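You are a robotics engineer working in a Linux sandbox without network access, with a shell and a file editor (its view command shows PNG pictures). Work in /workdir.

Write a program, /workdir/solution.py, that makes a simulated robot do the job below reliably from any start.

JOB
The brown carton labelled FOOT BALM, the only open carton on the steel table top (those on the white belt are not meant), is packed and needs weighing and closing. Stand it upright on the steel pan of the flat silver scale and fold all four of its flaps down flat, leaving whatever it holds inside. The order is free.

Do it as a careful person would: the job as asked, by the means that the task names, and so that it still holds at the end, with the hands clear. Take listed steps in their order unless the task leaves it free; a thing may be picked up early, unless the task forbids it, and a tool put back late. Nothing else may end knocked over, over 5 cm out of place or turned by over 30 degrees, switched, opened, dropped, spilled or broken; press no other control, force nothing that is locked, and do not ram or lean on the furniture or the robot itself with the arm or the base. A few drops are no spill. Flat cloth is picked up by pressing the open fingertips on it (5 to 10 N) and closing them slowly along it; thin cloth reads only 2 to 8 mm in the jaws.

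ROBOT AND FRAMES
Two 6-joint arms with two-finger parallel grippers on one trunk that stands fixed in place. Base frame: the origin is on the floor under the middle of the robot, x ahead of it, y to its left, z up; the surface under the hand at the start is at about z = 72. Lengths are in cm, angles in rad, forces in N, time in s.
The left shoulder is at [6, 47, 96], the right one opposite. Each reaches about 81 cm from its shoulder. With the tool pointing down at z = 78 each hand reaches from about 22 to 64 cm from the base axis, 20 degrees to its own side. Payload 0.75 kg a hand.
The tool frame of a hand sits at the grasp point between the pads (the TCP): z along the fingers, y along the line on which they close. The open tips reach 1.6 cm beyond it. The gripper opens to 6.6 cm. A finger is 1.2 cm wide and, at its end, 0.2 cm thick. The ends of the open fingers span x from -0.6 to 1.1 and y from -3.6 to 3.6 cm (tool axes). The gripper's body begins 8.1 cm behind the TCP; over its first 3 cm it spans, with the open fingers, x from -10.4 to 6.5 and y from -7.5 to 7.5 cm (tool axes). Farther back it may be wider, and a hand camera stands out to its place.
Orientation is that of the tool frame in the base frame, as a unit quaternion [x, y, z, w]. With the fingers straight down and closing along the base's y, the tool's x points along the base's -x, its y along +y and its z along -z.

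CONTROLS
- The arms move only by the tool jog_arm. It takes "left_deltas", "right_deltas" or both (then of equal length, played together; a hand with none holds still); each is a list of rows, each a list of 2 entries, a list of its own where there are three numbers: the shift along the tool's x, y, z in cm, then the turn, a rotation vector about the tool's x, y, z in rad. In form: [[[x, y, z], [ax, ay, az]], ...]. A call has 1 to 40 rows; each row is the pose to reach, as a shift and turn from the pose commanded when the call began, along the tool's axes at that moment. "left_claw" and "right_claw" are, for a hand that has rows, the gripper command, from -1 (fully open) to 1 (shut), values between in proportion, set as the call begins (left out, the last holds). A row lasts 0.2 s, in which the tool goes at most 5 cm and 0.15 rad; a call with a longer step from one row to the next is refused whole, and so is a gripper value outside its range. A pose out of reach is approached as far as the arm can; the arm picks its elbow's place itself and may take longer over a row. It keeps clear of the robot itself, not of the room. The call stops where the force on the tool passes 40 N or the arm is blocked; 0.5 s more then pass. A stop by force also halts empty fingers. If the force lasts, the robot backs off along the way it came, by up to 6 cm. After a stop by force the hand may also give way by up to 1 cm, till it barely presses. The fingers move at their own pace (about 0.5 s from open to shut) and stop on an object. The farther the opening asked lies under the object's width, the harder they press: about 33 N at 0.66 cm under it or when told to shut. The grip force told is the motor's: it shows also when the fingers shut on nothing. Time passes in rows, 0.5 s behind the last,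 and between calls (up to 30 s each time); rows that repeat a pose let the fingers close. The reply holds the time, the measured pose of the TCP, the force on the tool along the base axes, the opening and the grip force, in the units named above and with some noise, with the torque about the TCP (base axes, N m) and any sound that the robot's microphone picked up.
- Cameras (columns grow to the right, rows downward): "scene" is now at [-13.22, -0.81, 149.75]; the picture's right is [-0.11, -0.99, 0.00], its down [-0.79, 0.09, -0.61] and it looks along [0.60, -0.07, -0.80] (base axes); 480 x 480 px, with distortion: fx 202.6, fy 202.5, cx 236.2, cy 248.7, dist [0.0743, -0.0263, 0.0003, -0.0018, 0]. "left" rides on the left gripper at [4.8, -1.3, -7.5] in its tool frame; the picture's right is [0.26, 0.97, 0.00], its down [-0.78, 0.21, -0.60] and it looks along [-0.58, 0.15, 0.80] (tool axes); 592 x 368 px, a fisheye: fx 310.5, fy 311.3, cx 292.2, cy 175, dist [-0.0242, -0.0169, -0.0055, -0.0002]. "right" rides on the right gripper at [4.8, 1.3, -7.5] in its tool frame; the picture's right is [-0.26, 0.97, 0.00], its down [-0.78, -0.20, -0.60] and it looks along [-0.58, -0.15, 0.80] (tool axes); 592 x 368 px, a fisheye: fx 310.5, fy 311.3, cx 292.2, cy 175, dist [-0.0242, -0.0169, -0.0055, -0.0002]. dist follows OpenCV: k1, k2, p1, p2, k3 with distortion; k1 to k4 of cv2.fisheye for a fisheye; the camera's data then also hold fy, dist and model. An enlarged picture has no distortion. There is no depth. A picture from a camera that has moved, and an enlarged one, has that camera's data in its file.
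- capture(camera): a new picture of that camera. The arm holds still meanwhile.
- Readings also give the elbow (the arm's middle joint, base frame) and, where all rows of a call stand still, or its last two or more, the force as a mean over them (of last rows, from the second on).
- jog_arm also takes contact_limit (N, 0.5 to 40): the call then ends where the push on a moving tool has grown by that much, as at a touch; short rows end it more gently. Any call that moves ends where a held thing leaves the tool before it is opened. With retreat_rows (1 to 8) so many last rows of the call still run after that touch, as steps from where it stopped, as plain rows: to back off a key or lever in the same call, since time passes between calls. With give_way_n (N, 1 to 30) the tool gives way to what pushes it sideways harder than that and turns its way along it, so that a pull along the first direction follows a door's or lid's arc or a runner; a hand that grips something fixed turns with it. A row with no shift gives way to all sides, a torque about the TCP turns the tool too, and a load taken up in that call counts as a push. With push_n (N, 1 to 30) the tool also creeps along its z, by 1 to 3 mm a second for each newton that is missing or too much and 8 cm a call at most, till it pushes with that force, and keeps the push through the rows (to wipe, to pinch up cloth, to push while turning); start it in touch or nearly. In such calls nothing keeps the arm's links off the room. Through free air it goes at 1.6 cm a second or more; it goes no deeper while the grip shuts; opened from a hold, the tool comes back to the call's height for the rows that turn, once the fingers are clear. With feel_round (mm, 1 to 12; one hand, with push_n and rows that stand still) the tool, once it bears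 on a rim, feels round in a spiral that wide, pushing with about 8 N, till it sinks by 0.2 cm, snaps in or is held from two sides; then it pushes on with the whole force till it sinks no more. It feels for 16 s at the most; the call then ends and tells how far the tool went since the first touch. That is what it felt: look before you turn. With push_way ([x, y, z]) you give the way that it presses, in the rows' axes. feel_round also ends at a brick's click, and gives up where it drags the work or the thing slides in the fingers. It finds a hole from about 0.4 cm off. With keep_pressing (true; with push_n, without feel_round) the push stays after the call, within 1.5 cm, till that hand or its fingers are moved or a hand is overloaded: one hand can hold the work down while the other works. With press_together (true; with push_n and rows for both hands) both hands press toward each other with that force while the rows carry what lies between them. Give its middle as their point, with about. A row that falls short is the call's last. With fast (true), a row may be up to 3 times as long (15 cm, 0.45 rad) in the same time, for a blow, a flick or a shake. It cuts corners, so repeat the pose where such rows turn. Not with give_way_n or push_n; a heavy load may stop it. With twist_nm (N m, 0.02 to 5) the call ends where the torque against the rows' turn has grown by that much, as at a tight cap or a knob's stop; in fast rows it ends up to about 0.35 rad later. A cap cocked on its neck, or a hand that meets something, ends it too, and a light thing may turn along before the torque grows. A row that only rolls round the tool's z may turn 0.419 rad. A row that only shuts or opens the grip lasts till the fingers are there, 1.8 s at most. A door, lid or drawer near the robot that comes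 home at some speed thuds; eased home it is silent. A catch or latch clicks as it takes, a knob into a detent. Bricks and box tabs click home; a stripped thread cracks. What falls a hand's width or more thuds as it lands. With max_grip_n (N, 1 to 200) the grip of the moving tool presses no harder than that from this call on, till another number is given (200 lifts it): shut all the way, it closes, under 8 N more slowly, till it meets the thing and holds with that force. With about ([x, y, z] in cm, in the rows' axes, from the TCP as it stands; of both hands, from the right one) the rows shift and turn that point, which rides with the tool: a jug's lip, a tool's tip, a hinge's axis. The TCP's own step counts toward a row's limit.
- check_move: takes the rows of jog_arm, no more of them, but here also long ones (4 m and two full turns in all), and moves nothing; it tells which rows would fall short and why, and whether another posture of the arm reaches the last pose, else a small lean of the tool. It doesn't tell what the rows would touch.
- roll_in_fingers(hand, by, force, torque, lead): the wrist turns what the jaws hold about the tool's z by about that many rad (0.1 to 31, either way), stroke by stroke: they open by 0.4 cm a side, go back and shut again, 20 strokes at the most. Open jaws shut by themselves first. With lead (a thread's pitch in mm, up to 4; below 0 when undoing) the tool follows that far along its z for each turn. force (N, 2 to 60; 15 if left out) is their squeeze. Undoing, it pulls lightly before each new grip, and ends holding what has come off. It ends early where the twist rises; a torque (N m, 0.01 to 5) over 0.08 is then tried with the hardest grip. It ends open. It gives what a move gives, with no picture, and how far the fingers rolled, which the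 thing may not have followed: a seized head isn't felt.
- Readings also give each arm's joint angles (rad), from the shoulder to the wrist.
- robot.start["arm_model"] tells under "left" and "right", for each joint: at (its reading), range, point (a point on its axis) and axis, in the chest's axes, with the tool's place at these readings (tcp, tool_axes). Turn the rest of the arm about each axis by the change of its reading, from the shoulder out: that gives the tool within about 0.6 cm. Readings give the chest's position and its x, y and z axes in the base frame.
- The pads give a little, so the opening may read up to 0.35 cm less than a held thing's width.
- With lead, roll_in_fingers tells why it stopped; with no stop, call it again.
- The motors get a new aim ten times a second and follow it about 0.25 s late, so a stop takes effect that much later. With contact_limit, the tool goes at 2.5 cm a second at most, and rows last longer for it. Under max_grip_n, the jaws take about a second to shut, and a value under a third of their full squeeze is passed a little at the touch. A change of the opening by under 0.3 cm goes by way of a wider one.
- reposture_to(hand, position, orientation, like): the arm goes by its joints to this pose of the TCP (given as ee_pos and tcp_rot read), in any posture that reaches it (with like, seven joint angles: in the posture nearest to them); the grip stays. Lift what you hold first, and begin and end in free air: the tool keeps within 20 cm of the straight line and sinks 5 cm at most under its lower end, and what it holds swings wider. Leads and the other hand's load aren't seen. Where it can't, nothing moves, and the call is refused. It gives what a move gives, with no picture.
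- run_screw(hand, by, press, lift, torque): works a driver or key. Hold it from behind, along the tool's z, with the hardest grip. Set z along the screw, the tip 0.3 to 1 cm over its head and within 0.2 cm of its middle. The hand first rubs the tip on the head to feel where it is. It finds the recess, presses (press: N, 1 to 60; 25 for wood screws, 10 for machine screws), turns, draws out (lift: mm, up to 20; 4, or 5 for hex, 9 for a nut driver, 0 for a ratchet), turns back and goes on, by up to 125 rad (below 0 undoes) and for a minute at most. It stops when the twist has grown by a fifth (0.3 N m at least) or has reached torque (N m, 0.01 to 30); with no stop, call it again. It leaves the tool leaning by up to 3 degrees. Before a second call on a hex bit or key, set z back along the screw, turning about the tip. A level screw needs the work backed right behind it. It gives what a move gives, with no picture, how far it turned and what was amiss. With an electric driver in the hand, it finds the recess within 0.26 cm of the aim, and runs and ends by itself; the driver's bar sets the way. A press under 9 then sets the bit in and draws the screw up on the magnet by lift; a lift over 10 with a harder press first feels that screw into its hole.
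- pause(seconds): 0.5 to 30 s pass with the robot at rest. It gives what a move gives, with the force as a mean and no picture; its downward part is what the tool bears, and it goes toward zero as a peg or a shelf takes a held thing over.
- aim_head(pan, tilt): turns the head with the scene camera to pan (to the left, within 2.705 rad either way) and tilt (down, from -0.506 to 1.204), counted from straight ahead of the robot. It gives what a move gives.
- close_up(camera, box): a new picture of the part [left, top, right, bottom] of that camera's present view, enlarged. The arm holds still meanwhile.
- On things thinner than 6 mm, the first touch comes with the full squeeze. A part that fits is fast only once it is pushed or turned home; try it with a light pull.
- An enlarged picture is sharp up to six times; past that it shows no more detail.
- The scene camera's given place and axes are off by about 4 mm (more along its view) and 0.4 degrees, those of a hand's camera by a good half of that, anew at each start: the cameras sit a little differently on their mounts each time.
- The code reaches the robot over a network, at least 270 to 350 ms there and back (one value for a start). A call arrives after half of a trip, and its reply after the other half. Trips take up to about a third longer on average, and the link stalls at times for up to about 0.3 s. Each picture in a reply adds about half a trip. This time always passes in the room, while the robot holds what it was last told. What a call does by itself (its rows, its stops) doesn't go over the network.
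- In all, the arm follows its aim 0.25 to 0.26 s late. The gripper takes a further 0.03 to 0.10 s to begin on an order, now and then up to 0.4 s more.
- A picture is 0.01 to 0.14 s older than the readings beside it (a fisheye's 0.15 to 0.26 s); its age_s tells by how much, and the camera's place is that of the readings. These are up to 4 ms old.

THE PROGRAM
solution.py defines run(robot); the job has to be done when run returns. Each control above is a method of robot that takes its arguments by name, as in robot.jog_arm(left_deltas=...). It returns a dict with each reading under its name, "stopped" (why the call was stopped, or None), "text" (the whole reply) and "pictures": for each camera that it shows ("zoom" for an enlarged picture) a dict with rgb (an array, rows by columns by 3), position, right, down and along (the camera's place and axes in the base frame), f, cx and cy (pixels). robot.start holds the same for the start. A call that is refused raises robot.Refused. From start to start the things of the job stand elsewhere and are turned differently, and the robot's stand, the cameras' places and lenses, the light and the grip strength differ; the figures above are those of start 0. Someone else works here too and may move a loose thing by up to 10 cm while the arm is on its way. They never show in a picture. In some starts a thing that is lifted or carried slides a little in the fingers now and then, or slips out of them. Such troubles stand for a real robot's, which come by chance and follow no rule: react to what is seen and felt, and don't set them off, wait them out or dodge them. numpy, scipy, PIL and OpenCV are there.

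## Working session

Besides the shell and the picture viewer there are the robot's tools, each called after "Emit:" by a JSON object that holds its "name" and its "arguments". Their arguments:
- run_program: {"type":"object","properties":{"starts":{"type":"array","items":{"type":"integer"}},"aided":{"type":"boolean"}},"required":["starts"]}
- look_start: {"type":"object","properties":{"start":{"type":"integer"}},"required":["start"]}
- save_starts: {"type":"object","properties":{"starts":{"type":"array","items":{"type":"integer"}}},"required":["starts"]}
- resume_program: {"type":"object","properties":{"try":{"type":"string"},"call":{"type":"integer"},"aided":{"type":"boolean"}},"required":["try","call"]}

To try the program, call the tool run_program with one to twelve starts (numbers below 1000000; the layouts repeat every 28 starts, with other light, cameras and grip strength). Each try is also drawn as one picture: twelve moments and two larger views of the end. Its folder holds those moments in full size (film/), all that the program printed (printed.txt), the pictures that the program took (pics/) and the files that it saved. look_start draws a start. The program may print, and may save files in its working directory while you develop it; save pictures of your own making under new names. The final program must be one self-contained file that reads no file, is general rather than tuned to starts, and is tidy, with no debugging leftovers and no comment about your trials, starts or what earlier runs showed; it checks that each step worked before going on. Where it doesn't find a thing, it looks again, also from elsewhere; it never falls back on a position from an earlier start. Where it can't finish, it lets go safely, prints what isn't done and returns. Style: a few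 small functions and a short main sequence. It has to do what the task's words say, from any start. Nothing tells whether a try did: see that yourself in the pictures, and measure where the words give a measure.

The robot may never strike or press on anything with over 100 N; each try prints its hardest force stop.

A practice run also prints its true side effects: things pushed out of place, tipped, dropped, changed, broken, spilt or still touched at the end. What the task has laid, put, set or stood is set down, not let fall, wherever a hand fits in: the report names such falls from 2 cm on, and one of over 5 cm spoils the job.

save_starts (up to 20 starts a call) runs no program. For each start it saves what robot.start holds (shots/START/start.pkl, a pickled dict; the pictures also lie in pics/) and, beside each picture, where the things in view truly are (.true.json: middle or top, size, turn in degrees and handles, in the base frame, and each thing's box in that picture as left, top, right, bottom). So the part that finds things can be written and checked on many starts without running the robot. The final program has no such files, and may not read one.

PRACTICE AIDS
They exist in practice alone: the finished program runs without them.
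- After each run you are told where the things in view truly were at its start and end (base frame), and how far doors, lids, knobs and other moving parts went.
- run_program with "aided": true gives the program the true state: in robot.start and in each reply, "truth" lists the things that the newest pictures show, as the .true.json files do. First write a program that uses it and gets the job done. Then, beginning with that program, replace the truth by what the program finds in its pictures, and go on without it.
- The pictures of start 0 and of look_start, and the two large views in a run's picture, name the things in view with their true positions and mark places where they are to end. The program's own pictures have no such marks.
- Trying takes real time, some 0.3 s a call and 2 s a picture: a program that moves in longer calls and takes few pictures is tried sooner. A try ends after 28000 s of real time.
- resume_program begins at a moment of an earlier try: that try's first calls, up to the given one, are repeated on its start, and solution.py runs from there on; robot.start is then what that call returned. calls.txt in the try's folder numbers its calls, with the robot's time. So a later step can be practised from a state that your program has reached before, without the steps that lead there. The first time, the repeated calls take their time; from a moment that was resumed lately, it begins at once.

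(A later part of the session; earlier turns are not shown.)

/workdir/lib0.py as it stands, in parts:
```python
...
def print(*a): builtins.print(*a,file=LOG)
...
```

Emit:
{"name": "run_program", "arguments": {"starts": [2017,2130,2243,2356,2469,2582,2695,2808,2921,3034,3147,3260], "aided": false}}

```text
start 2017: the program ran to its end; ended at 263 s after 135 calls; force stops 0; side effects: none; picture: runs/017_start2017/film.png
truly, at the start (base frame, cm): cardboard carton middle [47.4, 16.4, 77.7], turned 51.0 degrees; check scale pan top [44.8, -22.0, 73.8], turned -90.0 degrees; left carton flap middle [41.6, 9.1, 86.5], turned to 0.0 degrees (shut 90.0, open 0.0); right carton flap middle [53.5, 24.0, 86.5], turned to -7.0 degrees (shut 90.0, open 0.0); front carton flap middle [53.3, 11.7, 86.8], turned to -10.0 degrees (shut 90.0, open 0.0); back carton flap middle [41.8, 20.9, 86.8], turned to -4.0 degrees (shut 90.0, open 0.0); foot balm tube middle [50.6, 15.4, 73.6], turned 141.0 degrees; tube cap middle [45.6, 9.2, 74.5], turned 141.0 degrees; check scale middle [43.0, -22.0, 72.9], turned -90.0 degrees; check scale tare button middle [33.1, -29.1, 73.9], slid to -0.0 (shut 0.0, open 0.2); tube cap middle [53.8, 62.9, 75.5], turned 90.0 degrees
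truly, at the end (base frame, cm): cardboard carton middle [44.9, -22.0, 79.5], turned -90.0 degrees; check scale pan top [44.8, -22.0, 73.8], turned -90.0 degrees; left carton flap middle [44.9, -16.0, 84.9], turned to 90.6 degrees (shut 90.0, open 0.0); right carton flap middle [44.8, -28.0, 84.8], turned to 92.0 degrees (shut 90.0, open 0.0); front carton flap middle [41.3, -22.0, 85.3], turned to 90.4 degrees (shut 90.0, open 0.0); back carton flap middle [48.5, -22.0, 85.3], turned to 90.3 degrees (shut 90.0, open 0.0); check scale tare button middle [33.1, -29.1, 73.9], slid to -0.0 (shut 0.0, open 0.2); lot card middle [33.5, -66.0, 72.1], turned -90.0 degrees; rubber stamp middle [47.0, -63.0, 75.9], turned -85.0 degrees; foot balm tube middle [44.6, -22.3, 75.4], turned -2.0 degrees; check scale middle [43.0, -22.0, 72.9], turned -90.0 degrees
truly, parts that move: left carton flap turns from 90 (shut) to 0 (open) degrees: 0 at the start, -0.2 to 90.8 on the way, 90.6 at the end; right carton flap turns from 90 (shut) to 0 (open) degrees: -7 at the start, -7 to 92.4 on the way, 92 at the end; front carton flap turns from 90 (shut) to 0 (open) degrees: -10 at the start, -10.1 to 90.5 on the way, 90.4 at the end; back carton flap turns from 90 (shut) to 0 (open) degrees: -4 at the start, -9.8 to 90.6 on the way, 90.3 at the end; check scale tare button slides from 0 (shut) to 2 (open) mm: -0 at the start, -0 to -0 on the way, -0 at the end; carton belt button slides from 0 (shut) to 4 (open) mm: -0 at the start, -0 to -0 on the way, -0 at the end
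The carton stands on the scale with its four flaps folded down.

start 2130: the program ran to its end; ended at 156 s after 79 calls; force stops 0; side effects: none; picture: runs/017_start2130/film.png
truly, at the start (base frame, cm): cardboard carton middle [30.3, 0.1, 77.7], turned -170.0 degrees; check scale pan top [34.8, -27.0, 73.8], turned -90.0 degrees; left carton flap middle [39.5, 1.7, 86.5], turned to 0.0 degrees (shut 90.0, open 0.0); right carton flap middle [20.7, -1.5, 86.5], turned to -7.0 degrees (shut 90.0, open 0.0); front carton flap middle [29.0, 7.5, 86.8], turned to -10.0 degrees (shut 90.0, open 0.0); back carton flap middle [31.5, -7.0, 86.8], turned to -4.0 degrees (shut 90.0, open 0.0); tube cap middle [24.2, -4.1, 74.5], turned 100.0 degrees; foot balm tube middle [32.0, -2.8, 73.6], turned 100.0 degrees; check scale middle [33.0, -27.0, 72.9], turned -90.0 degrees; foot balm tube middle [28.6, 2.9, 73.6], turned -80.0 degrees; tube cap middle [36.4, 4.3, 74.5], turned -80.0 degrees; check scale tare button middle [23.1, -34.1, 73.9], slid to -0.0 (shut 0.0, open 0.2); tube cap middle [51.2, -27.6, 74.0], turned -89.0 degrees; body cream tube middle [57.4, -21.0, 73.0], turned -87.0 degrees; body cream tube middle [59.1, -27.5, 73.0], turned -89.0 degrees; taped carton middle [65.0, -5.0, 77.8], turned -95.0 degrees
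truly, at the end (base frame, cm): cardboard carton middle [34.8, -26.9, 79.5], turned -89.0 degrees; check scale pan top [34.8, -27.0, 73.8], turned -90.0 degrees; left carton flap middle [34.8, -20.9, 84.9], turned to 90.3 degrees (shut 90.0, open 0.0); right carton flap middle [34.9, -32.9, 84.9], turned to 90.7 degrees (shut 90.0, open 0.0); front carton flap middle [31.2, -26.9, 85.3], turned to 90.3 degrees (shut 90.0, open 0.0); back carton flap middle [38.4, -26.9, 85.3], turned to 90.4 degrees (shut 90.0, open 0.0); tube cap middle [38.0, -33.6, 76.3], turned -179.0 degrees; check scale tare button middle [23.1, -34.1, 73.9], slid to -0.0 (shut 0.0, open 0.2); foot balm tube middle [31.8, -28.1, 75.4], turned 0.0 degrees; foot balm tube middle [37.9, -25.6, 75.4], turned -179.0 degrees; check scale middle [33.0, -27.0, 72.9], turned -90.0 degrees; tube cap middle [43.8, 57.9, 75.5], turned 90.0 degrees; tube cap middle [31.7, -20.2, 76.3], turned 0.0 degrees; carton belt button middle [53.0, -59.5, 79.1], slid to -0.0 (shut 0.0, open 0.4); rubber stamp middle [37.0, -68.0, 75.9], turned -85.0 degrees; hand cream tube middle [51.8, 57.9, 75.3], turned 90.0 degrees
truly, parts that move: left carton flap turns from 90 (shut) to 0 (open) degrees: 0 at the start, 0 to 90.7 on the way, 90.3 at the end; right carton flap turns from 90 (shut) to 0 (open) degrees: -7 at the start, -7 to 90.9 on the way, 90.7 at the end; front carton flap turns from 90 (shut) to 0 (open) degrees: -10 at the start, -10.7 to 90.6 on the way, 90.3 at the end; back carton flap turns from 90 (shut) to 0 (open) degrees: -4 at the start, -9 to 90.6 on the way, 90.4 at the end; check scale tare button slides from 0 (shut) to 2 (open) mm: -0 at the start, -0 to -0 on the way, -0 at the end; carton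 belt button slides from 0 (shut) to 4 (open) mm: -0 at the start, -0 to -0 on the way, -0 at the end; tray belt button slides from 0 (shut) to 4 (open) mm: -0 at the start, -0 to -0 on the way, -0 at the end
The carton stands on the scale with its four flaps folded down.

start 2243: the program ran to its end; ended at 196 s after 105 calls; force stops 0; side effects: none; picture: runs/017_start2243/film.png
truly, at the start (base frame, cm): cardboard carton middle [31.0, 9.7, 77.7], turned 175.0 degrees; check scale pan top [39.8, -22.0, 73.8], turned -90.0 degrees; left carton flap middle [40.3, 8.9, 86.5], turned to 0.0 degrees (shut 90.0, open 0.0); right carton flap middle [21.3, 10.5, 86.5], turned to -7.0 degrees (shut 90.0, open 0.0); front carton flap middle [31.6, 17.2, 86.8], turned to -10.0 degrees (shut 90.0, open 0.0); back carton flap middle [30.4, 2.5, 86.8], turned to -4.0 degrees (shut 90.0, open 0.0); tube cap middle [24.1, 7.2, 74.5], turned 85.0 degrees; foot balm tube middle [31.9, 6.5, 73.6], turned 85.0 degrees; foot balm tube middle [30.1, 12.9, 73.6], turned -95.0 degrees; tube cap middle [37.9, 12.2, 74.5], turned -95.0 degrees; check scale middle [38.0, -22.0, 72.9], turned -90.0 degrees; check scale tare button middle [28.1, -29.1, 73.9], slid to -0.0 (shut 0.0, open 0.2); tube cap middle [56.2, -22.6, 74.0], turned -89.0 degrees
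truly, at the end (base frame, cm): cardboard carton middle [39.5, -21.8, 79.5], turned -90.0 degrees; check scale pan top [39.8, -22.0, 73.8], turned -90.0 degrees; left carton flap middle [39.5, -15.8, 84.9], turned to 90.1 degrees (shut 90.0, open 0.0); right carton flap middle [39.5, -27.8, 84.9], turned to 90.7 degrees (shut 90.0, open 0.0); front carton flap middle [35.9, -21.8, 85.3], turned to 90.4 degrees (shut 90.0, open 0.0); back carton flap middle [43.1, -21.8, 85.3], turned to 90.3 degrees (shut 90.0, open 0.0); check scale tare button middle [28.1, -29.1, 73.9], slid to -0.0 (shut 0.0, open 0.2); tube cap middle [42.7, -28.6, 76.3], turned -179.0 degrees; foot balm tube middle [36.4, -23.0, 75.4], turned 0.0 degrees; rubber stamp middle [42.0, -63.0, 75.9], turned -85.0 degrees; lot card middle [28.5, -66.0, 72.1], turned -90.0 degrees; foot balm tube middle [42.6, -20.7, 75.4], turned -179.0 degrees; check scale middle [38.0, -22.0, 72.9], turned -90.0 degrees; tube cap middle [36.4, -15.0, 76.3], turned 0.0 degrees; tube cap middle [48.8, 62.9, 75.5], turned 90.0 degrees; tray belt button middle [58.0, -60.5, 79.1], slid to -0.0 (shut 0.0, open 0.4)
truly, parts that move: left carton flap turns from 90 (shut) to 0 (open) degrees: 0 at the start, 0 to 90.1 on the way, 90.1 at the end; right carton flap turns from 90 (shut) to 0 (open) degrees: -7 at the start, -7 to 91.2 on the way, 90.7 at the end; front carton flap turns from 90 (shut) to 0 (open) degrees: -10 at the start, -10 to 90.5 on the way, 90.4 at the end; back carton flap turns from 90 (shut) to 0 (open) degrees: -4 at the start, -4.1 to 90.5 on the way, 90.3 at the end; check scale tare button slides from 0 (shut) to 2 (open) mm: -0 at the start, -0 to -0 on the way, -0 at the end; carton belt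 button slides from 0 (shut) to 4 (open) mm: -0 at the start, -0 to -0 on the way, -0 at the end; tray belt button slides from 0 (shut) to 4 (open) mm: -0 at the start, -0 to -0 on the way, -0 at the end
The carton stands on the scale with its four flaps folded down.

start 2356: the program ran to its end; ended at 159 s after 78 calls; force stops 0; side effects: none; picture: runs/017_start2356/film.png
truly, at the start (base frame, cm): cardboard carton middle [39.6, -0.8, 77.7], turned -3.0 degrees; check scale pan top [44.8, -22.0, 73.8], turned -90.0 degrees; left carton flap middle [30.3, -0.3, 86.5], turned to 0.0 degrees (shut 90.0, open 0.0); right carton flap middle [49.3, -1.4, 86.5], turned to -7.0 degrees (shut 90.0, open 0.0); front carton flap middle [39.2, -8.3, 86.8], turned to -10.0 degrees (shut 90.0, open 0.0); back carton flap middle [40.0, 6.4, 86.8], turned to -4.0 degrees (shut 90.0, open 0.0); tube cap middle [32.7, -3.5, 74.5], turned 87.0 degrees; foot balm tube middle [40.6, -4.0, 73.6], turned 87.0 degrees; foot balm tube middle [38.6, 2.4, 73.6], turned -93.0 degrees; check scale tare button middle [33.1, -29.1, 73.9], slid to -0.0 (shut 0.0, open 0.2); check scale middle [43.0, -22.0, 72.9], turned -90.0 degrees; tube cap middle [46.5, 1.9, 74.5], turned -93.0 degrees; tube cap middle [61.2, -22.6, 74.0], turned -89.0 degrees
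truly, at the end (base frame, cm): cardboard carton middle [44.8, -22.0, 79.5], turned -90.0 degrees; left carton flap middle [44.8, -16.0, 84.9], turned to 91.2 degrees (shut 90.0, open 0.0); right carton flap middle [44.8, -28.0, 84.9], turned to 91.5 degrees (shut 90.0, open 0.0); front carton flap middle [41.2, -22.0, 85.3], turned to 90.4 degrees (shut 90.0, open 0.0); back carton flap middle [48.4, -22.0, 85.3], turned to 90.3 degrees (shut 90.0, open 0.0); check scale tare button middle [33.1, -29.1, 73.9], slid to -0.0 (shut 0.0, open 0.2); tube cap middle [47.7, -28.7, 76.3], turned 179.0 degrees; lot card middle [33.5, -66.0, 72.1], turned -90.0 degrees; foot balm tube middle [41.7, -23.2, 75.4], turned 0.0 degrees; rubber stamp middle [47.0, -63.0, 75.9], turned -85.0 degrees; check scale middle [43.0, -22.0, 72.9], turned -90.0 degrees; foot balm tube middle [47.8, -20.8, 75.4], turned 179.0 degrees; tube cap middle [41.6, -15.3, 76.3], turned 0.0 degrees; tube cap middle [53.8, 62.9, 75.5], turned 90.0 degrees
truly, parts that move: left carton flap turns from 90 (shut) to 0 (open) degrees: 0 at the start, 0 to 91.5 on the way, 91.2 at the end; right carton flap turns from 90 (shut) to 0 (open) degrees: -7 at the start, -7 to 91.9 on the way, 91.5 at the end; front carton flap turns from 90 (shut) to 0 (open) degrees: -10 at the start, -10 to 90.5 on the way, 90.4 at the end; back carton flap turns from 90 (shut) to 0 (open) degrees: -4 at the start, -4 to 90.6 on the way, 90.3 at the end; check scale tare button slides from 0 (shut) to 2 (open) mm: -0 at the start, -0 to -0 on the way, -0 at the end; carton belt button slides from 0 (shut) to 4 (open) mm: -0 at the start, -0 to -0 on the way, -0 at the end
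The carton stands on the scale with its four flaps folded down.

start 2469: the program ran to its end; ended at 151 s after 78 calls; force stops 0; side effects: none; picture: runs/017_start2469/film.png
truly, at the start (base frame, cm): cardboard carton middle [37.8, -0.7, 77.7], turned -105.0 degrees; check scale pan top [34.8, -27.0, 73.8], turned -90.0 degrees; left carton flap middle [40.2, 8.3, 86.5], turned to 0.0 degrees (shut 90.0, open 0.0); right carton flap middle [35.3, -10.1, 86.5], turned to -7.0 degrees (shut 90.0, open 0.0); front carton flap middle [30.5, 1.2, 86.8], turned to -10.0 degrees (shut 90.0, open 0.0); back carton flap middle [44.7, -2.5, 86.8], turned to -4.0 degrees (shut 90.0, open 0.0); tube cap middle [39.1, -8.0, 74.5], turned 165.0 degrees; tube cap middle [36.5, 6.6, 74.5], turned -15.0 degrees; check scale middle [33.0, -27.0, 72.9], turned -90.0 degrees; foot balm tube middle [34.5, -1.1, 73.6], turned -15.0 degrees; foot balm tube middle [41.1, -0.3, 73.6], turned 165.0 degrees; check scale tare button middle [23.1, -34.1, 73.9], slid to -0.0 (shut 0.0, open 0.2); tube cap middle [51.2, -27.6, 74.0], turned -89.0 degrees; body cream tube middle [57.4, -21.0, 73.0], turned -87.0 degrees; body cream tube middle [59.1, -27.5, 73.0], turned -89.0 degrees; taped carton middle [65.0, -5.0, 77.8], turned -95.0 degrees
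truly, at the end (base frame, cm): cardboard carton middle [35.1, -27.1, 79.5], turned -91.0 degrees; check scale pan top [34.8, -27.0, 73.8], turned -90.0 degrees; left carton flap middle [35.2, -21.1, 84.9], turned to 90.1 degrees (shut 90.0, open 0.0); right carton flap middle [35.1, -33.1, 84.9], turned to 90.1 degrees (shut 90.0, open 0.0); front carton flap middle [31.5, -27.0, 85.3], turned to 90.3 degrees (shut 90.0, open 0.0); back carton flap middle [38.7, -27.1, 85.3], turned to 90.4 degrees (shut 90.0, open 0.0); tube cap middle [38.1, -33.9, 76.3], turned 179.0 degrees; check scale tare button middle [23.1, -34.1, 73.9], slid to -0.0 (shut 0.0, open 0.2); foot balm tube middle [32.0, -28.2, 75.4], turned -1.0 degrees; foot balm tube middle [38.3, -26.0, 75.4], turned 179.0 degrees; check scale middle [33.0, -27.0, 72.9], turned -90.0 degrees; tube cap middle [43.8, 57.9, 75.5], turned 90.0 degrees; tube cap middle [32.1, -20.3, 76.3], turned -1.0 degrees; rubber stamp middle [37.0, -68.0, 75.9], turned -85.0 degrees; hand cream tube middle [51.7, 57.9, 75.3], turned 90.0 degrees; lot card middle [23.5, -71.0, 72.1], turned -90.0 degrees
truly, parts that move: left carton flap turns from 90 (shut) to 0 (open) degrees: 0 at the start, 0 to 90.4 on the way, 90.1 at the end; right carton flap turns from 90 (shut) to 0 (open) degrees: -7 at the start, -7 to 90.1 on the way, 90.1 at the end; front carton flap turns from 90 (shut) to 0 (open) degrees: -10 at the start, -10.1 to 90.5 on the way, 90.3 at the end; back carton flap turns from 90 (shut) to 0 (open) degrees: -4 at the start, -4.6 to 90.5 on the way, 90.4 at the end; check scale tare button slides from 0 (shut) to 2 (open) mm: -0 at the start, -0 to -0 on the way, -0 at the end; carton belt button slides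 from 0 (shut) to 4 (open) mm: -0 at the start, -0 to -0 on the way, -0 at the end
The carton stands on the scale with its four flaps folded down.

start 2582: the program ran to its end; ended at 215 s after 111 calls; force stops 0; side effects: none; picture: runs/017_start2582/film.png
truly, at the start (base frame, cm): cardboard carton middle [30.0, 15.6, 77.7], turned 119.0 degrees; check scale pan top [39.8, -22.0, 73.8], turned -90.0 degrees; left carton flap middle [34.5, 7.4, 86.5], turned to 0.0 degrees (shut 90.0, open 0.0); right carton flap middle [25.3, 24.1, 86.5], turned to -7.0 degrees (shut 90.0, open 0.0); front carton flap middle [36.6, 19.3, 86.8], turned to -10.0 degrees (shut 90.0, open 0.0); back carton flap middle [23.7, 12.1, 86.8], turned to -4.0 degrees (shut 90.0, open 0.0); tube cap middle [36.0, 11.2, 74.5], turned -151.0 degrees; foot balm tube middle [27.9, 13.0, 73.6], turned 29.0 degrees; foot balm tube middle [32.1, 18.2, 73.6], turned -151.0 degrees; tube cap middle [24.0, 20.0, 74.5], turned 29.0 degrees; check scale middle [38.0, -22.0, 72.9], turned -90.0 degrees; check scale tare button middle [28.1, -29.1, 73.9], slid to -0.0 (shut 0.0, open 0.2); tube cap middle [56.2, -22.6, 74.0], turned -89.0 degrees; taped carton middle [70.0, 0.0, 77.8], turned -95.0 degrees; body cream tube middle [62.4, -16.0, 73.0], turned -87.0 degrees; tube cap middle [48.8, 62.9, 75.5], turned 90.0 degrees
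truly, at the end (base frame, cm): cardboard carton middle [40.0, -22.1, 79.5], turned -89.0 degrees; check scale pan top [39.8, -22.0, 73.8], turned -90.0 degrees; left carton flap middle [39.9, -16.1, 84.9], turned to 90.1 degrees (shut 90.0, open 0.0); right carton flap middle [40.1, -28.1, 84.9], turned to 90.1 degrees (shut 90.0, open 0.0); front carton flap middle [36.4, -22.2, 85.3], turned to 90.4 degrees (shut 90.0, open 0.0); back carton flap middle [43.6, -22.0, 85.3], turned to 90.3 degrees (shut 90.0, open 0.0); check scale tare button middle [28.1, -29.1, 73.9], slid to -0.0 (shut 0.0, open 0.2); foot balm tube middle [36.9, -23.2, 75.4], turned 1.0 degrees; rubber stamp middle [42.0, -63.0, 75.9], turned -85.0 degrees; lot card middle [28.5, -66.0, 72.1], turned -90.0 degrees; foot balm tube middle [43.0, -20.8, 75.4], turned -179.0 degrees; check scale middle [38.0, -22.0, 72.9], turned -90.0 degrees; carton belt button middle [58.0, -54.5, 79.1], slid to -0.0 (shut 0.0, open 0.4); tube cap middle [36.8, -15.3, 76.3], turned 1.0 degrees; tube cap middle [48.8, 62.9, 75.5], turned 90.0 degrees; tray belt button middle [58.0, -60.5, 79.1], slid to -0.0 (shut 0.0, open 0.4)
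truly, parts that move: left carton flap turns from 90 (shut) to 0 (open) degrees: 0 at the start, 0 to 90.1 on the way, 90.1 at the end; right carton flap turns from 90 (shut) to 0 (open) degrees: -7 at the start, -7 to 90.1 on the way, 90.1 at the end; front carton flap turns from 90 (shut) to 0 (open) degrees: -10 at the start, -10 to 90.6 on the way, 90.4 at the end; back carton flap turns from 90 (shut) to 0 (open) degrees: -4 at the start, -4 to 90.5 on the way, 90.3 at the end; check scale tare button slides from 0 (shut) to 2 (open) mm: -0 at the start, -0 to -0 on the way, -0 at the end; carton belt button slides from 0 (shut) to 4 (open) mm: -0 at the start, -0 to -0 on the way, -0 at the end; tray belt button slides from 0 (shut) to 4 (open) mm: -0 at the start, -0 to -0 on the way, -0 at the end
The carton stands on the scale with its four flaps folded down.

start 2695: the program ran to its end; ended at 222 s after 109 calls; force stops 0; side effects: none; picture: runs/017_start2695/film.png
truly, at the start (base frame, cm): cardboard carton middle [36.0, 17.1, 77.7], turned 156.0 degrees; check scale pan top [39.8, -17.0, 73.8], turned -90.0 degrees; left carton flap middle [44.6, 13.4, 86.5], turned to 0.0 degrees (shut 90.0, open 0.0); right carton flap middle [27.1, 21.0, 86.5], turned to -7.0 degrees (shut 90.0, open 0.0); front carton flap middle [39.0, 24.0, 86.8], turned to -10.0 degrees (shut 90.0, open 0.0); back carton flap middle [33.1, 10.5, 86.8], turned to -4.0 degrees (shut 90.0, open 0.0); tube cap middle [28.6, 16.9, 74.5], turned 66.0 degrees; foot balm tube middle [35.9, 13.8, 73.6], turned 66.0 degrees; foot balm tube middle [36.1, 20.4, 73.6], turned -114.0 degrees; tube cap middle [43.4, 17.3, 74.5], turned -114.0 degrees;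 check scale middle [38.0, -17.0, 72.9], turned -90.0 degrees; check scale tare button middle [28.1, -24.1, 73.9], slid to -0.0 (shut 0.0, open 0.2); tube cap middle [48.8, 67.9, 75.5], turned 90.0 degrees; hand cream tube middle [56.8, 67.9, 75.3], turned 90.0 degrees; tube cap middle [56.2, -17.6, 74.0], turned -89.0 degrees
truly, at the end (base frame, cm): cardboard carton middle [39.6, -16.9, 79.5], turned 90.0 degrees; left carton flap middle [39.6, -22.9, 84.9], turned to 91.3 degrees (shut 90.0, open 0.0); right carton flap middle [39.5, -10.9, 84.8], turned to 92.3 degrees (shut 90.0, open 0.0); front carton flap middle [43.2, -16.9, 85.3], turned to 90.4 degrees (shut 90.0, open 0.0); back carton flap middle [36.0, -16.9, 85.3], turned to 90.3 degrees (shut 90.0, open 0.0); rubber stamp middle [42.0, -58.0, 75.9], turned -85.0 degrees; lot card middle [28.5, -61.0, 72.1], turned -90.0 degrees; check scale tare button middle [28.1, -24.1, 73.9], slid to -0.0 (shut 0.0, open 0.2); carton belt button middle [58.0, -49.5, 79.1], slid to -0.0 (shut 0.0, open 0.4); tray belt button middle [58.0, -55.5, 79.1], slid to -0.0 (shut 0.0, open 0.4); foot balm tube middle [36.5, -18.1, 75.4], turned 0.0 degrees; ink pad middle [41.0, -69.5, 72.8], turned -90.0 degrees; tube belt button middle [58.0, -61.5, 79.1], slid to -0.0 (shut 0.0, open 0.4); check scale middle [38.0, -17.0, 72.9], turned -90.0 degrees; tube cap middle [48.8, 67.9, 75.5], turned 90.0 degrees
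truly, parts that move: left carton flap turns from 90 (shut) to 0 (open) degrees: 0 at the start, 0 to 91.5 on the way, 91.3 at the end; right carton flap turns from 90 (shut) to 0 (open) degrees: -7 at the start, -7 to 92.8 on the way, 92.3 at the end; front carton flap turns from 90 (shut) to 0 (open) degrees: -10 at the start, -10 to 90.6 on the way, 90.4 at the end; back carton flap turns from 90 (shut) to 0 (open) degrees: -4 at the start, -4.7 to 90.6 on the way, 90.3 at the end; check scale tare button slides from 0 (shut) to 2 (open) mm: -0 at the start, -0 to -0 on the way, -0 at the end; carton belt button slides from 0 (shut) to 4 (open) mm: -0 at the start, -0 to -0 on the way, -0 at the end; tray belt button slides from 0 (shut) to 4 (open) mm: -0 at the start, -0 to -0 on the way, -0 at the end; tube belt button slides from 0 (shut) to 4 (open) mm: -0 at the start, -0 to -0 on the way, -0 at the end
The carton stands on the scale with its four flaps folded down.

start 2808: the program ran to its end; ended at 155 s after 78 calls; force stops 0; side effects: none; picture: runs/017_start2808/film.png
truly, at the start (base frame, cm): cardboard carton middle [39.7, 0.1, 77.7], turned -75.0 degrees; check scale pan top [39.8, -27.0, 73.8], turned -90.0 degrees; left carton flap middle [37.2, 9.1, 86.5], turned to 0.0 degrees (shut 90.0, open 0.0); right carton flap middle [42.3, -9.3, 86.5], turned to -7.0 degrees (shut 90.0, open 0.0); front carton flap middle [32.4, -1.9, 86.8], turned to -10.0 degrees (shut 90.0, open 0.0); back carton flap middle [46.6, 2.0, 86.8], turned to -4.0 degrees (shut 90.0, open 0.0); tube cap middle [34.9, 5.7, 74.5], turned 15.0 degrees; foot balm tube middle [37.0, -1.9, 73.6], turned 15.0 degrees; foot balm tube middle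 [42.4, 2.1, 73.6], turned -165.0 degrees; tube cap middle [44.5, -5.5, 74.5], turned -165.0 degrees; check scale middle [38.0, -27.0, 72.9], turned -90.0 degrees; check scale tare button middle [28.1, -34.1, 73.9], slid to -0.0 (shut 0.0, open 0.2); tube cap middle [56.2, -27.6, 74.0], turned -89.0 degrees; body cream tube middle [62.4, -21.0, 73.0], turned -87.0 degrees; body cream tube middle [64.1, -27.5, 73.0], turned -89.0 degrees; body cream tube middle [62.4, -34.0, 73.0], turned -94.0 degrees
truly, at the end (base frame, cm): cardboard carton middle [39.8, -26.8, 79.5], turned -89.0 degrees; check scale pan top [39.8, -27.0, 73.8], turned -90.0 degrees; left carton flap middle [39.7, -20.8, 84.9], turned to 90.1 degrees (shut 90.0, open 0.0); right carton flap middle [39.8, -32.8, 84.9], turned to 90.1 degrees (shut 90.0, open 0.0); front carton flap middle [36.2, -26.8, 85.3], turned to 90.3 degrees (shut 90.0, open 0.0); back carton flap middle [43.4, -26.8, 85.3], turned to 90.4 degrees (shut 90.0, open 0.0); check scale tare button middle [28.1, -34.1, 73.9], slid to -0.0 (shut 0.0, open 0.2); tube cap middle [42.7, -33.5, 76.3], turned -179.0 degrees; foot balm tube middle [36.5, -28.0, 75.4], turned 1.0 degrees; foot balm tube middle [42.6, -25.6, 75.4], turned -179.0 degrees; check scale middle [38.0, -27.0, 72.9], turned -90.0 degrees; tube cap middle [48.8, 57.9, 75.5], turned 90.0 degrees; rubber stamp middle [42.0, -68.0, 75.9], turned -85.0 degrees; lot card middle [28.5, -71.0, 72.1], turned -90.0 degrees; hand cream tube middle [56.8, 57.9, 75.3], turned 90.0 degrees
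truly, parts that move: left carton flap turns from 90 (shut) to 0 (open) degrees: 0 at the start, 0 to 90.4 on the way, 90.1 at the end; right carton flap turns from 90 (shut) to 0 (open) degrees: -7 at the start, -7 to 90.2 on the way, 90.1 at the end; front carton flap turns from 90 (shut) to 0 (open) degrees: -10 at the start, -10 to 90.6 on the way, 90.3 at the end; back carton flap turns from 90 (shut) to 0 (open) degrees: -4 at the start, -4.1 to 90.5 on the way, 90.4 at the end; check scale tare button slides from 0 (shut) to 2 (open) mm: -0 at the start, -0 to -0 on the way, -0 at the end; carton belt button slides from 0 (shut) to 4 (open) mm: -0 at the start, -0 to -0 on the way, -0 at the end
The carton stands on the scale with its four flaps folded down.

start 2921: the program ran to its end; ended at 156 s after 78 calls; force stops 0; side effects: none; picture: runs/017_start2921/film.png
truly, at the start (base frame, cm): cardboard carton middle [35.1, -4.0, 77.7], turned -159.0 degrees; check scale pan top [39.8, -27.0, 73.8], turned -90.0 degrees; left carton flap middle [43.8, -0.7, 86.5], turned to 0.0 degrees (shut 90.0, open 0.0); right carton flap middle [26.0, -7.5, 86.5], turned to -7.0 degrees (shut 90.0, open 0.0); front carton flap middle [32.4, 3.0, 86.8], turned to -10.0 degrees (shut 90.0, open 0.0); back carton flap middle [37.7, -10.7, 86.8], turned to -4.0 degrees (shut 90.0, open 0.0); foot balm tube middle [32.9, -1.5, 73.6], turned -69.0 degrees; tube cap middle [40.3, 1.3, 74.5], turned -69.0 degrees; tube cap middle [29.9, -9.3, 74.5], turned 111.0 degrees; foot balm tube middle [37.3, -6.5, 73.6], turned 111.0 degrees; check scale middle [38.0, -27.0, 72.9], turned -90.0 degrees; check scale tare button middle [28.1, -34.1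, 73.9], slid to -0.0 (shut 0.0, open 0.2)
truly, at the end (base frame, cm): cardboard carton middle [40.0, -26.9, 79.5], turned -91.0 degrees; left carton flap middle [40.1, -20.9, 84.9], turned to 91.1 degrees (shut 90.0, open 0.0); right carton flap middle [39.9, -32.9, 84.8], turned to 92.5 degrees (shut 90.0, open 0.0); front carton flap middle [36.4, -26.8, 85.3], turned to 90.3 degrees (shut 90.0, open 0.0); back carton flap middle [43.6, -26.9, 85.3], turned to 90.4 degrees (shut 90.0, open 0.0); check scale tare button middle [28.1, -34.1, 73.9], slid to -0.0 (shut 0.0, open 0.2); tube cap middle [43.0, -33.7, 76.3], turned 179.0 degrees; foot balm tube middle [36.9, -28.1, 75.4], turned -1.0 degrees; foot balm tube middle [43.1, -25.7, 75.4], turned 179.0 degrees; check scale middle [38.0, -27.0, 72.9], turned -90.0 degrees; tube cap middle [37.0, -20.2, 76.3], turned -1.0 degrees; tube cap middle [48.8, 57.9, 75.5], turned 90.0 degrees; rubber stamp middle [42.0, -68.0, 75.9], turned -85.0 degrees; lot card middle [28.5, -71.0, 72.1], turned -90.0 degrees; hand cream tube middle [56.7, 57.9, 75.3], turned 90.0 degrees
truly, parts that move: left carton flap turns from 90 (shut) to 0 (open) degrees: 0 at the start, 0 to 91.5 on the way, 91.1 at the end; right carton flap turns from 90 (shut) to 0 (open) degrees: -7 at the start, -7 to 92.7 on the way, 92.5 at the end; front carton flap turns from 90 (shut) to 0 (open) degrees: -10 at the start, -10 to 90.6 on the way, 90.3 at the end; back carton flap turns from 90 (shut) to 0 (open) degrees: -4 at the start, -4.8 to 90.5 on the way, 90.4 at the end; check scale tare button slides from 0 (shut) to 2 (open) mm: -0 at the start, -0 to -0 on the way, -0 at the end; carton belt button slides from 0 (shut) to 4 (open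) mm: -0 at the start, -0 to -0 on the way, -0 at the end
The carton stands on the scale with its four flaps folded down.

start 3034: the program ran to its end; ended at 213 s after 111 calls; force stops 0; side effects: none; picture: runs/017_start3034/film.png
truly, at the start (base frame, cm): cardboard carton middle [41.1, 19.7, 77.7], turned -46.0 degrees; check scale pan top [44.8, -17.0, 73.8], turned -90.0 degrees; left carton flap middle [34.6, 26.4, 86.5], turned to 0.0 degrees (shut 90.0, open 0.0); right carton flap middle [47.9, 12.7, 86.5], turned to -7.0 degrees (shut 90.0, open 0.0); front carton flap middle [35.7, 14.4, 86.8], turned to -10.0 degrees (shut 90.0, open 0.0); back carton flap middle [46.2, 24.7, 86.8], turned to -4.0 degrees (shut 90.0, open 0.0); foot balm tube middle [39.7, 16.7, 73.6], turned 44.0 degrees; tube cap middle [48.0, 17.1, 74.5], turned -136.0 degrees; foot balm tube middle [42.5, 22.7, 73.6], turned -136.0 degrees; check scale middle [43.0, -17.0, 72.9], turned -90.0 degrees; check scale tare button middle [33.1, -24.1, 73.9], slid to -0.0 (shut 0.0, open 0.2)
truly, at the end (base frame, cm): cardboard carton middle [44.7, -17.2, 79.5], turned 91.0 degrees; check scale pan top [44.8, -17.0, 73.8], turned -90.0 degrees; left carton flap middle [44.8, -23.2, 84.4], turned to 100.2 degrees (shut 90.0, open 0.0); right carton flap middle [44.6, -11.2, 84.7], turned to 94.7 degrees (shut 90.0, open 0.0); front carton flap middle [48.3, -17.1, 85.3], turned to 90.4 degrees (shut 90.0, open 0.0); back carton flap middle [41.1, -17.2, 85.3], turned to 90.5 degrees (shut 90.0, open 0.0); lot card middle [33.5, -61.0, 72.1], turned -90.0 degrees; check scale tare button middle [33.1, -24.1, 73.9], slid to -0.0 (shut 0.0, open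 0.2); rubber stamp middle [47.0, -58.0, 75.9], turned -85.0 degrees; foot balm tube middle [41.7, -18.6, 75.4], turned 1.0 degrees; ink pad middle [46.0, -69.5, 72.8], turned -90.0 degrees
truly, parts that move: left carton flap turns from 90 (shut) to 0 (open) degrees: 0 at the start, 0 to 100.7 on the way, 100.2 at the end; right carton flap turns from 90 (shut) to 0 (open) degrees: -7 at the start, -7.4 to 94.9 on the way, 94.7 at the end; front carton flap turns from 90 (shut) to 0 (open) degrees: -10 at the start, -10 to 90.7 on the way, 90.4 at the end; back carton flap turns from 90 (shut) to 0 (open) degrees: -4 at the start, -4 to 90.7 on the way, 90.5 at the end; check scale tare button slides from 0 (shut) to 2 (open) mm: -0 at the start, -0 to -0 on the way, -0 at the end; carton belt button slides from 0 (shut) to 4 (open) mm: -0 at the start, -0 to -0 on the way, -0 at the end; tray belt button slides from 0 (shut) to 4 (open) mm: -0 at the start, -0 to -0 on the way, -0 at the end
The carton stands on the scale with its four flaps folded down.

start 3147: the program ran to its end; ended at 170 s after 84 calls; force stops 0; side effects: none; picture: runs/017_start3147/film.png
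truly, at the start (base frame, cm): cardboard carton middle [30.5, 7.2, 77.7], turned -23.0 degrees; check scale pan top [39.8, -22.0, 73.8], turned -90.0 degrees; left carton flap middle [21.9, 10.9, 86.5], turned to -0.0 degrees (shut 90.0, open 0.0); right carton flap middle [39.5, 3.3, 86.5], turned to -7.0 degrees (shut 90.0, open 0.0); front carton flap middle [27.5, 0.3, 86.8], turned to -10.0 degrees (shut 90.0, open 0.0); back carton flap middle [33.3, 13.8, 86.8], turned to -4.0 degrees (shut 90.0, open 0.0); foot balm tube middle [30.4, 3.9, 73.6], turned 67.0 degrees; tube cap middle [37.9, 7.4, 74.5], turned -113.0 degrees; check scale middle [38.0, -22.0, 72.9], turned -90.0 degrees; tube cap middle [23.1, 7.0, 74.5], turned 67.0 degrees; foot balm tube middle [30.6, 10.5, 73.6], turned -113.0 degrees; check scale tare button middle [28.1, -29.1, 73.9], slid to -0.0 (shut 0.0, open 0.2); tube cap middle [56.2, -22.6, 74.0], turned -89.0 degrees; body cream tube middle [62.4, -16.0, 73.0], turned -87.0 degrees; body cream tube middle [64.1, -22.5, 73.0], turned -89.0 degrees; taped carton middle [70.0, 0.0, 77.8], turned -95.0 degrees
truly, at the end (base frame, cm): cardboard carton middle [40.0, -21.8, 79.5], turned -90.0 degrees; check scale pan top [39.8, -22.0, 73.8], turned -90.0 degrees; left carton flap middle [40.0, -15.8, 84.8], turned to 92.5 degrees (shut 90.0, open 0.0); right carton flap middle [39.9, -27.8, 84.9], turned to 90.1 degrees (shut 90.0, open 0.0); front carton flap middle [36.4, -21.8, 85.3], turned to 90.3 degrees (shut 90.0, open 0.0); back carton flap middle [43.6, -21.9, 85.3], turned to 90.4 degrees (shut 90.0, open 0.0); check scale tare button middle [28.1, -29.1, 73.9], slid to -0.0 (shut 0.0, open 0.2); tube cap middle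 [42.9, -29.2, 76.3], turned 177.0 degrees; rubber stamp middle [42.0, -63.0, 75.9], turned -85.0 degrees; foot balm tube middle [36.8, -23.0, 75.4], turned 2.0 degrees; lot card middle [28.5, -66.0, 72.1], turned -90.0 degrees; foot balm tube middle [43.3, -21.3, 75.4], turned 177.0 degrees; check scale middle [38.0, -22.0, 72.9], turned -90.0 degrees; tube cap middle [48.8, 62.9, 75.5], turned 90.0 degrees; tube cap middle [36.6, -15.0, 76.3], turned 2.0 degrees
truly, parts that move: left carton flap turns from 90 (shut) to 0 (open) degrees: -0 at the start, -0 to 93 on the way, 92.5 at the end; right carton flap turns from 90 (shut) to 0 (open) degrees: -7 at the start, -7 to 90.2 on the way, 90.1 at the end; front carton flap turns from 90 (shut) to 0 (open) degrees: -10 at the start, -10 to 90.6 on the way, 90.3 at the end; back carton flap turns from 90 (shut) to 0 (open) degrees: -4 at the start, -5.6 to 90.6 on the way, 90.4 at the end; check scale tare button slides from 0 (shut) to 2 (open) mm: -0 at the start, -0 to -0 on the way, -0 at the end; carton belt button slides from 0 (shut) to 4 (open) mm: -0 at the start, -0 to -0 on the way, -0 at the end
The carton stands on the scale with its four flaps folded down.

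start 3260: the program ran to its end; ended at 211 s after 106 calls; force stops 0; side effects: none; picture: runs/017_start3260/film.png
truly, at the start (base frame, cm): cardboard carton middle [48.1, 5.0, 77.7], turned -49.0 degrees; check scale pan top [39.8, -22.0, 73.8], turned -90.0 degrees; left carton flap middle [42.0, 12.1, 86.5], turned to 0.0 degrees (shut 90.0, open 0.0); right carton flap middle [54.5, -2.4, 86.5], turned to -7.0 degrees (shut 90.0, open 0.0); front carton flap middle [42.4, 0.1, 86.8], turned to -10.0 degrees (shut 90.0, open 0.0); back carton flap middle [53.5, 9.7, 86.8], turned to -4.0 degrees (shut 90.0, open 0.0); check scale middle [38.0, -22.0, 72.9], turned -90.0 degrees; check scale tare button middle [28.1, -29.1, 73.9], slid to -0.0 (shut 0.0, open 0.2); foot balm tube middle [46.5, 2.1, 73.6], turned 41.0 degrees; foot balm tube middle [49.7, 7.9, 73.6], turned -139.0 degrees; tube cap middle [54.8, 1.9, 74.5], turned -139.0 degrees
truly, at the end (base frame, cm): cardboard carton middle [40.0, -21.9, 79.5], turned -90.0 degrees; check scale pan top [39.8, -22.0, 73.8], turned -90.0 degrees; left carton flap middle [40.1, -15.9, 84.9], turned to 90.1 degrees (shut 90.0, open 0.0); right carton flap middle [40.0, -28.0, 84.8], turned to 92.1 degrees (shut 90.0, open 0.0); front carton flap middle [36.4, -21.9, 85.3], turned to 90.3 degrees (shut 90.0, open 0.0); back carton flap middle [43.6, -22.0, 85.3], turned to 90.4 degrees (shut 90.0, open 0.0); check scale tare button middle [28.1, -29.1, 73.9], slid to -0.0 (shut 0.0, open 0.2); tube cap middle [42.9, -29.2, 76.3], turned 179.0 degrees; rubber stamp middle [42.0, -63.0, 75.9], turned -85.0 degrees; foot balm tube middle [37.0, -23.0, 75.4], turned 0.0 degrees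; lot card middle [28.5, -66.0, 72.1], turned -90.0 degrees; foot balm tube middle [43.1, -21.3, 75.4], turned 179.0 degrees; check scale middle [38.0, -22.0, 72.9], turned -90.0 degrees; carton belt button middle [58.0, -54.5, 79.1], slid to -0.0 (shut 0.0, open 0.4); tube cap middle [48.8, 62.9, 75.5], turned 90.0 degrees; tray belt button middle [58.0, -60.5, 79.1], slid to -0.0 (shut 0.0, open 0.4)
truly, parts that move: left carton flap turns from 90 (shut) to 0 (open) degrees: 0 at the start, -3.4 to 90.3 on the way, 90.1 at the end; right carton flap turns from 90 (shut) to 0 (open) degrees: -7 at the start, -7.1 to 92.4 on the way, 92.1 at the end; front carton flap turns from 90 (shut) to 0 (open) degrees: -10 at the start, -10 to 90.6 on the way, 90.3 at the end; back carton flap turns from 90 (shut) to 0 (open) degrees: -4 at the start, -4.9 to 90.5 on the way, 90.4 at the end; check scale tare button slides from 0 (shut) to 2 (open) mm: -0 at the start, -0 to -0 on the way, -0 at the end; carton belt button slides from 0 (shut) to 4 (open) mm: -0 at the start, -0 to -0 on the way, -0 at the end; tray belt button slides from 0 (shut) to 4 (open) mm: -0 at the start, -0 to -0 on the way, -0 at the end
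The carton stands on the scale with its four flaps folded down.
```

```bash
cd /workdir && python3 - <<'E'
import cv2,glob,numpy as np
for s in (3034,2017):
    print(s,''.join({'jog_arm':'j','close_up':'C'}.get(l.split()[-1],'.') for l in open(f'runs/017_start{s}/calls.txt')), len(glob.glob(f'runs/017_start{s}/pics/*_zoom.png')))
def mont(s,sl,name,n=6,size=260):
    fs=sorted(glob.glob(f'runs/017_start{s}/pics/*_zoom.png'))[sl]; ims=[]
    for f in fs:
        im=cv2.resize(cv2.imread(f),(size,size),interpolation=cv2.INTER_AREA); cv2.putText(im,f[-12:-9],(4,16),0,.55,(0,0,255),1); ims.append(im)
    while len(ims)%n: ims.append(ims[0]*0)
    cv2.imwrite(name,np.vstack([np.hstack(ims[k:k+n]) for k in range(0,len(ims),n)]))
mont(3034,slice(-12,None),'v/a.png')
mont(2017,slice(6,36),'v/b.png',n=8,size=200)
E
```

```text
3034 ..jjjjCjCCCCCjjCjCjjjCjCjCjCjCjCjCjjjjjCCjjjCjCjjjCjCjCjCjCjjCjjjCjjjCCjjjCjjjjjCjjCjjjjjCjjCjjjjjCjjjCjjjjjCCC 38
2017 ..jjjjCjCCCCCjjjCjCjjjCjCjCjCjCjjCjjjCCjjjCjCjjjCjCjCjjjjCCjjjCjCjjjCjCjCjjCjjjCjjjCCjjCjjjjjCjjCjjjjjCjjjCjjjjjCjjjCjjjjjCjjjCjjjjjCCC 44
```

View /workdir/v/a.png

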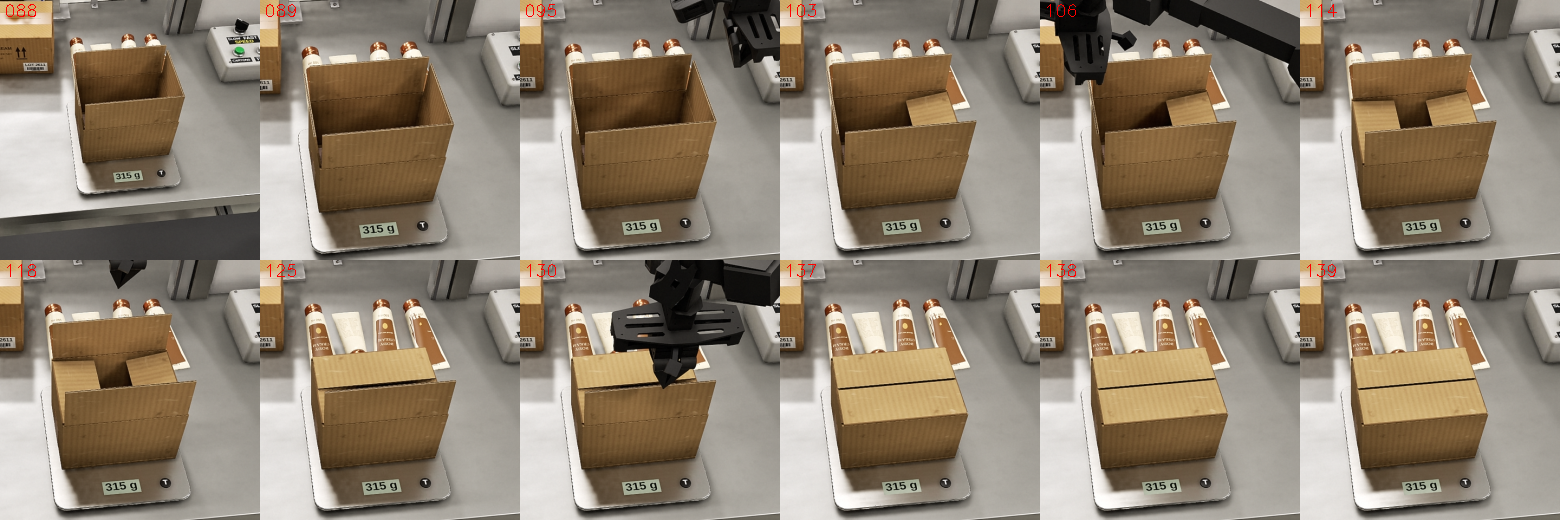

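View /workdir/v/b.png

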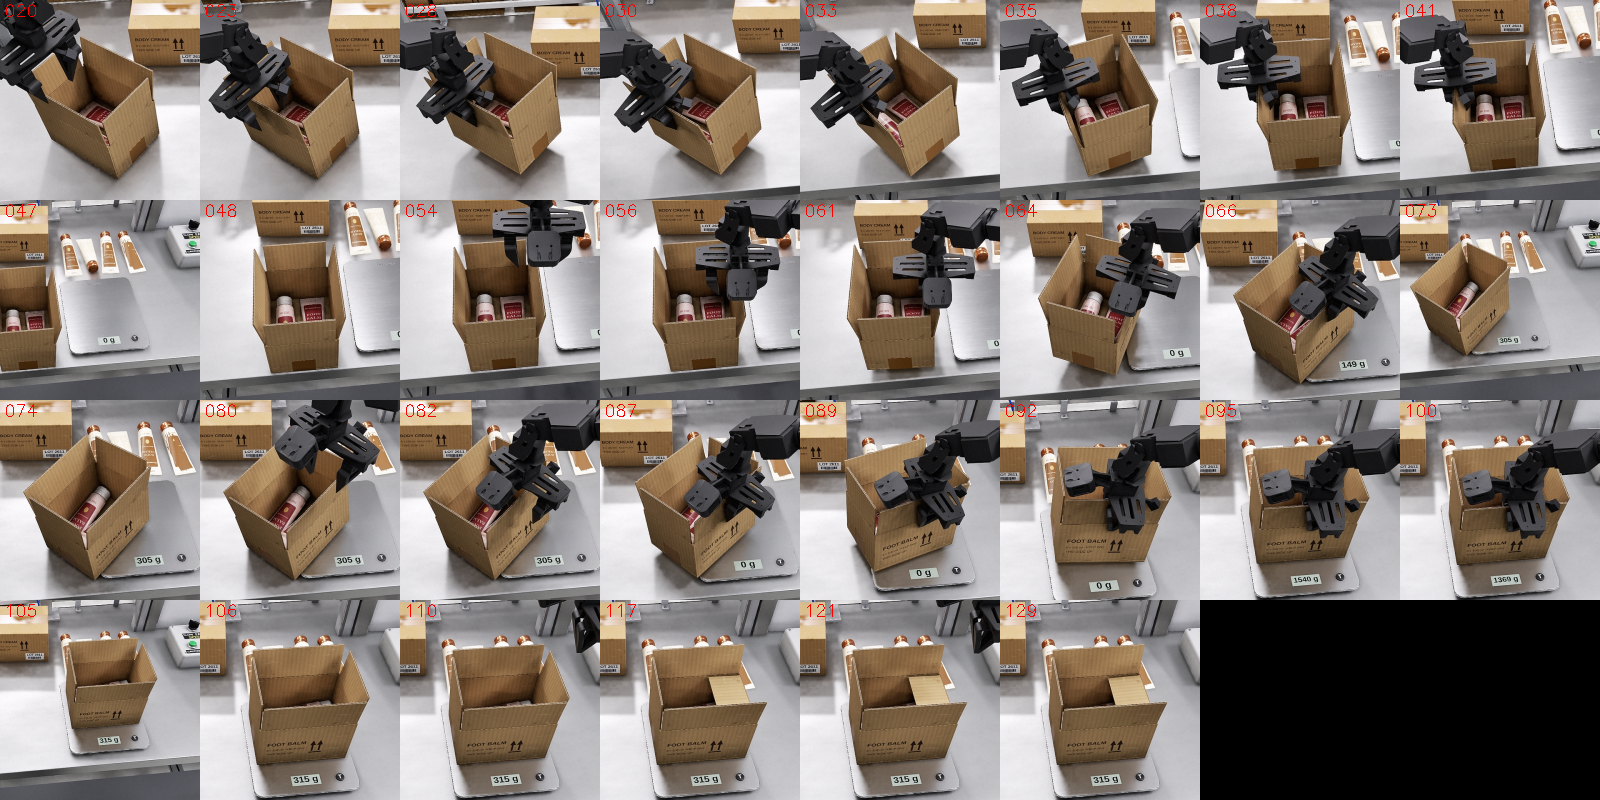

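```bash
cd /workdir && cp solution.py good_017.py && cat > solution.py <<'E'
import numpy as np
from scipy.spatial.transform import Rotation as Rot
def run(robot):
    s = robot.start
    print(s["time_s"], s["stopped"], "tip", np.array(s["right_ee_pos"]) + 1.6 * Rot.from_quat(s["right_tcp_rot"]).as_matrix()[:, 2], s["right_tcp_rot"], s["right_ft_force"])
E
```

```text
(no output)
```

Emit:
{"name": "resume_program", "arguments": {"try": "017_start3034", "call": 78, "aided": true}}

```text
start 3034: the program ran to its end; ended at 140 s after 0 calls; force stops 0; side effects: none; picture: runs/018_start3034/film.png
truly, at the start (base frame, cm): cardboard carton middle [41.1, 19.7, 77.7], turned -46.0 degrees; check scale pan top [44.8, -17.0, 73.8], turned -90.0 degrees; left carton flap middle [34.6, 26.4, 86.5], turned to 0.0 degrees (shut 90.0, open 0.0); right carton flap middle [47.9, 12.7, 86.5], turned to -7.0 degrees (shut 90.0, open 0.0); front carton flap middle [35.7, 14.4, 86.8], turned to -10.0 degrees (shut 90.0, open 0.0); back carton flap middle [46.2, 24.7, 86.8], turned to -4.0 degrees (shut 90.0, open 0.0); foot balm tube middle [39.7, 16.7, 73.6], turned 44.0 degrees; tube cap middle [48.0, 17.1, 74.5], turned -136.0 degrees; foot balm tube middle [42.5, 22.7, 73.6], turned -136.0 degrees; check scale middle [43.0, -17.0, 72.9], turned -90.0 degrees; check scale tare button middle [33.1, -24.1, 73.9], slid to -0.0 (shut 0.0, open 0.2)
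truly, at the end (base frame, cm): cardboard carton middle [44.6, -17.3, 79.5], turned 91.0 degrees; check scale pan top [44.8, -17.0, 73.8], turned -90.0 degrees; left carton flap middle [44.7, -23.3, 84.4], turned to 100.2 degrees (shut 90.0, open 0.0); right carton flap middle [44.4, -7.5, 88.3], turned to -7.4 degrees (shut 90.0, open 0.0); front carton flap middle [51.8, -17.2, 88.6], turned to -4.6 degrees (shut 90.0, open 0.0); back carton flap middle [37.8, -17.4, 88.6], turned to 3.1 degrees (shut 90.0, open 0.0); foot balm tube middle [47.8, -16.1, 75.4], turned -179.0 degrees; foot balm tube middle [41.6, -18.7, 75.4], turned 1.0 degrees; check scale middle [43.0, -17.0, 72.9], turned -90.0 degrees; tube cap middle [41.5, -10.7, 76.3], turned 1.0 degrees; tube cap middle [61.2, -17.6, 74.0], turned -89.0 degrees; body cream tube middle [67.4, -24.0, 73.0], turned -94.0 degrees; misprinted tube middle [66.9, -31.6, 73.0], turned -84.0 degrees; body cream tube middle [67.4, -11.0, 73.0], turned -87.0 degrees; tube cap middle [75.3, -24.5, 74.0], turned -94.0 degrees; tube cap middle [74.8, -30.8, 74.0], turned -84.0 degrees
truly, parts that move: left carton flap turns from 90 (shut) to 0 (open) degrees: 0 at the start, 0 to 100.2 on the way, 100.2 at the end; right carton flap turns from 90 (shut) to 0 (open) degrees: -7 at the start, -7.4 to -7 on the way, -7.4 at the end; front carton flap turns from 90 (shut) to 0 (open) degrees: -10 at the start, -10 to -2.8 on the way, -4.6 at the end; back carton flap turns from 90 (shut) to 0 (open) degrees: -4 at the start, -4 to 3.6 on the way, 3.1 at the end; check scale tare button slides from 0 (shut) to 2 (open) mm: -0 at the start, -0 to -0 on the way, -0 at the end; carton belt button slides from 0 (shut) to 4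 (open) mm: -0 at the start, -0 to -0 on the way, -0 at the end; tray belt button slides from 0 (shut) to 4 (open) mm: -0 at the start, -0 to -0 on the way, -0 at the end
140.2 None tip [ 45.52773372 -24.07774012  84.7700032 ] [0.708, -0.706, -0.001, 0.0] [12.5, 6.8, -1.6]
```

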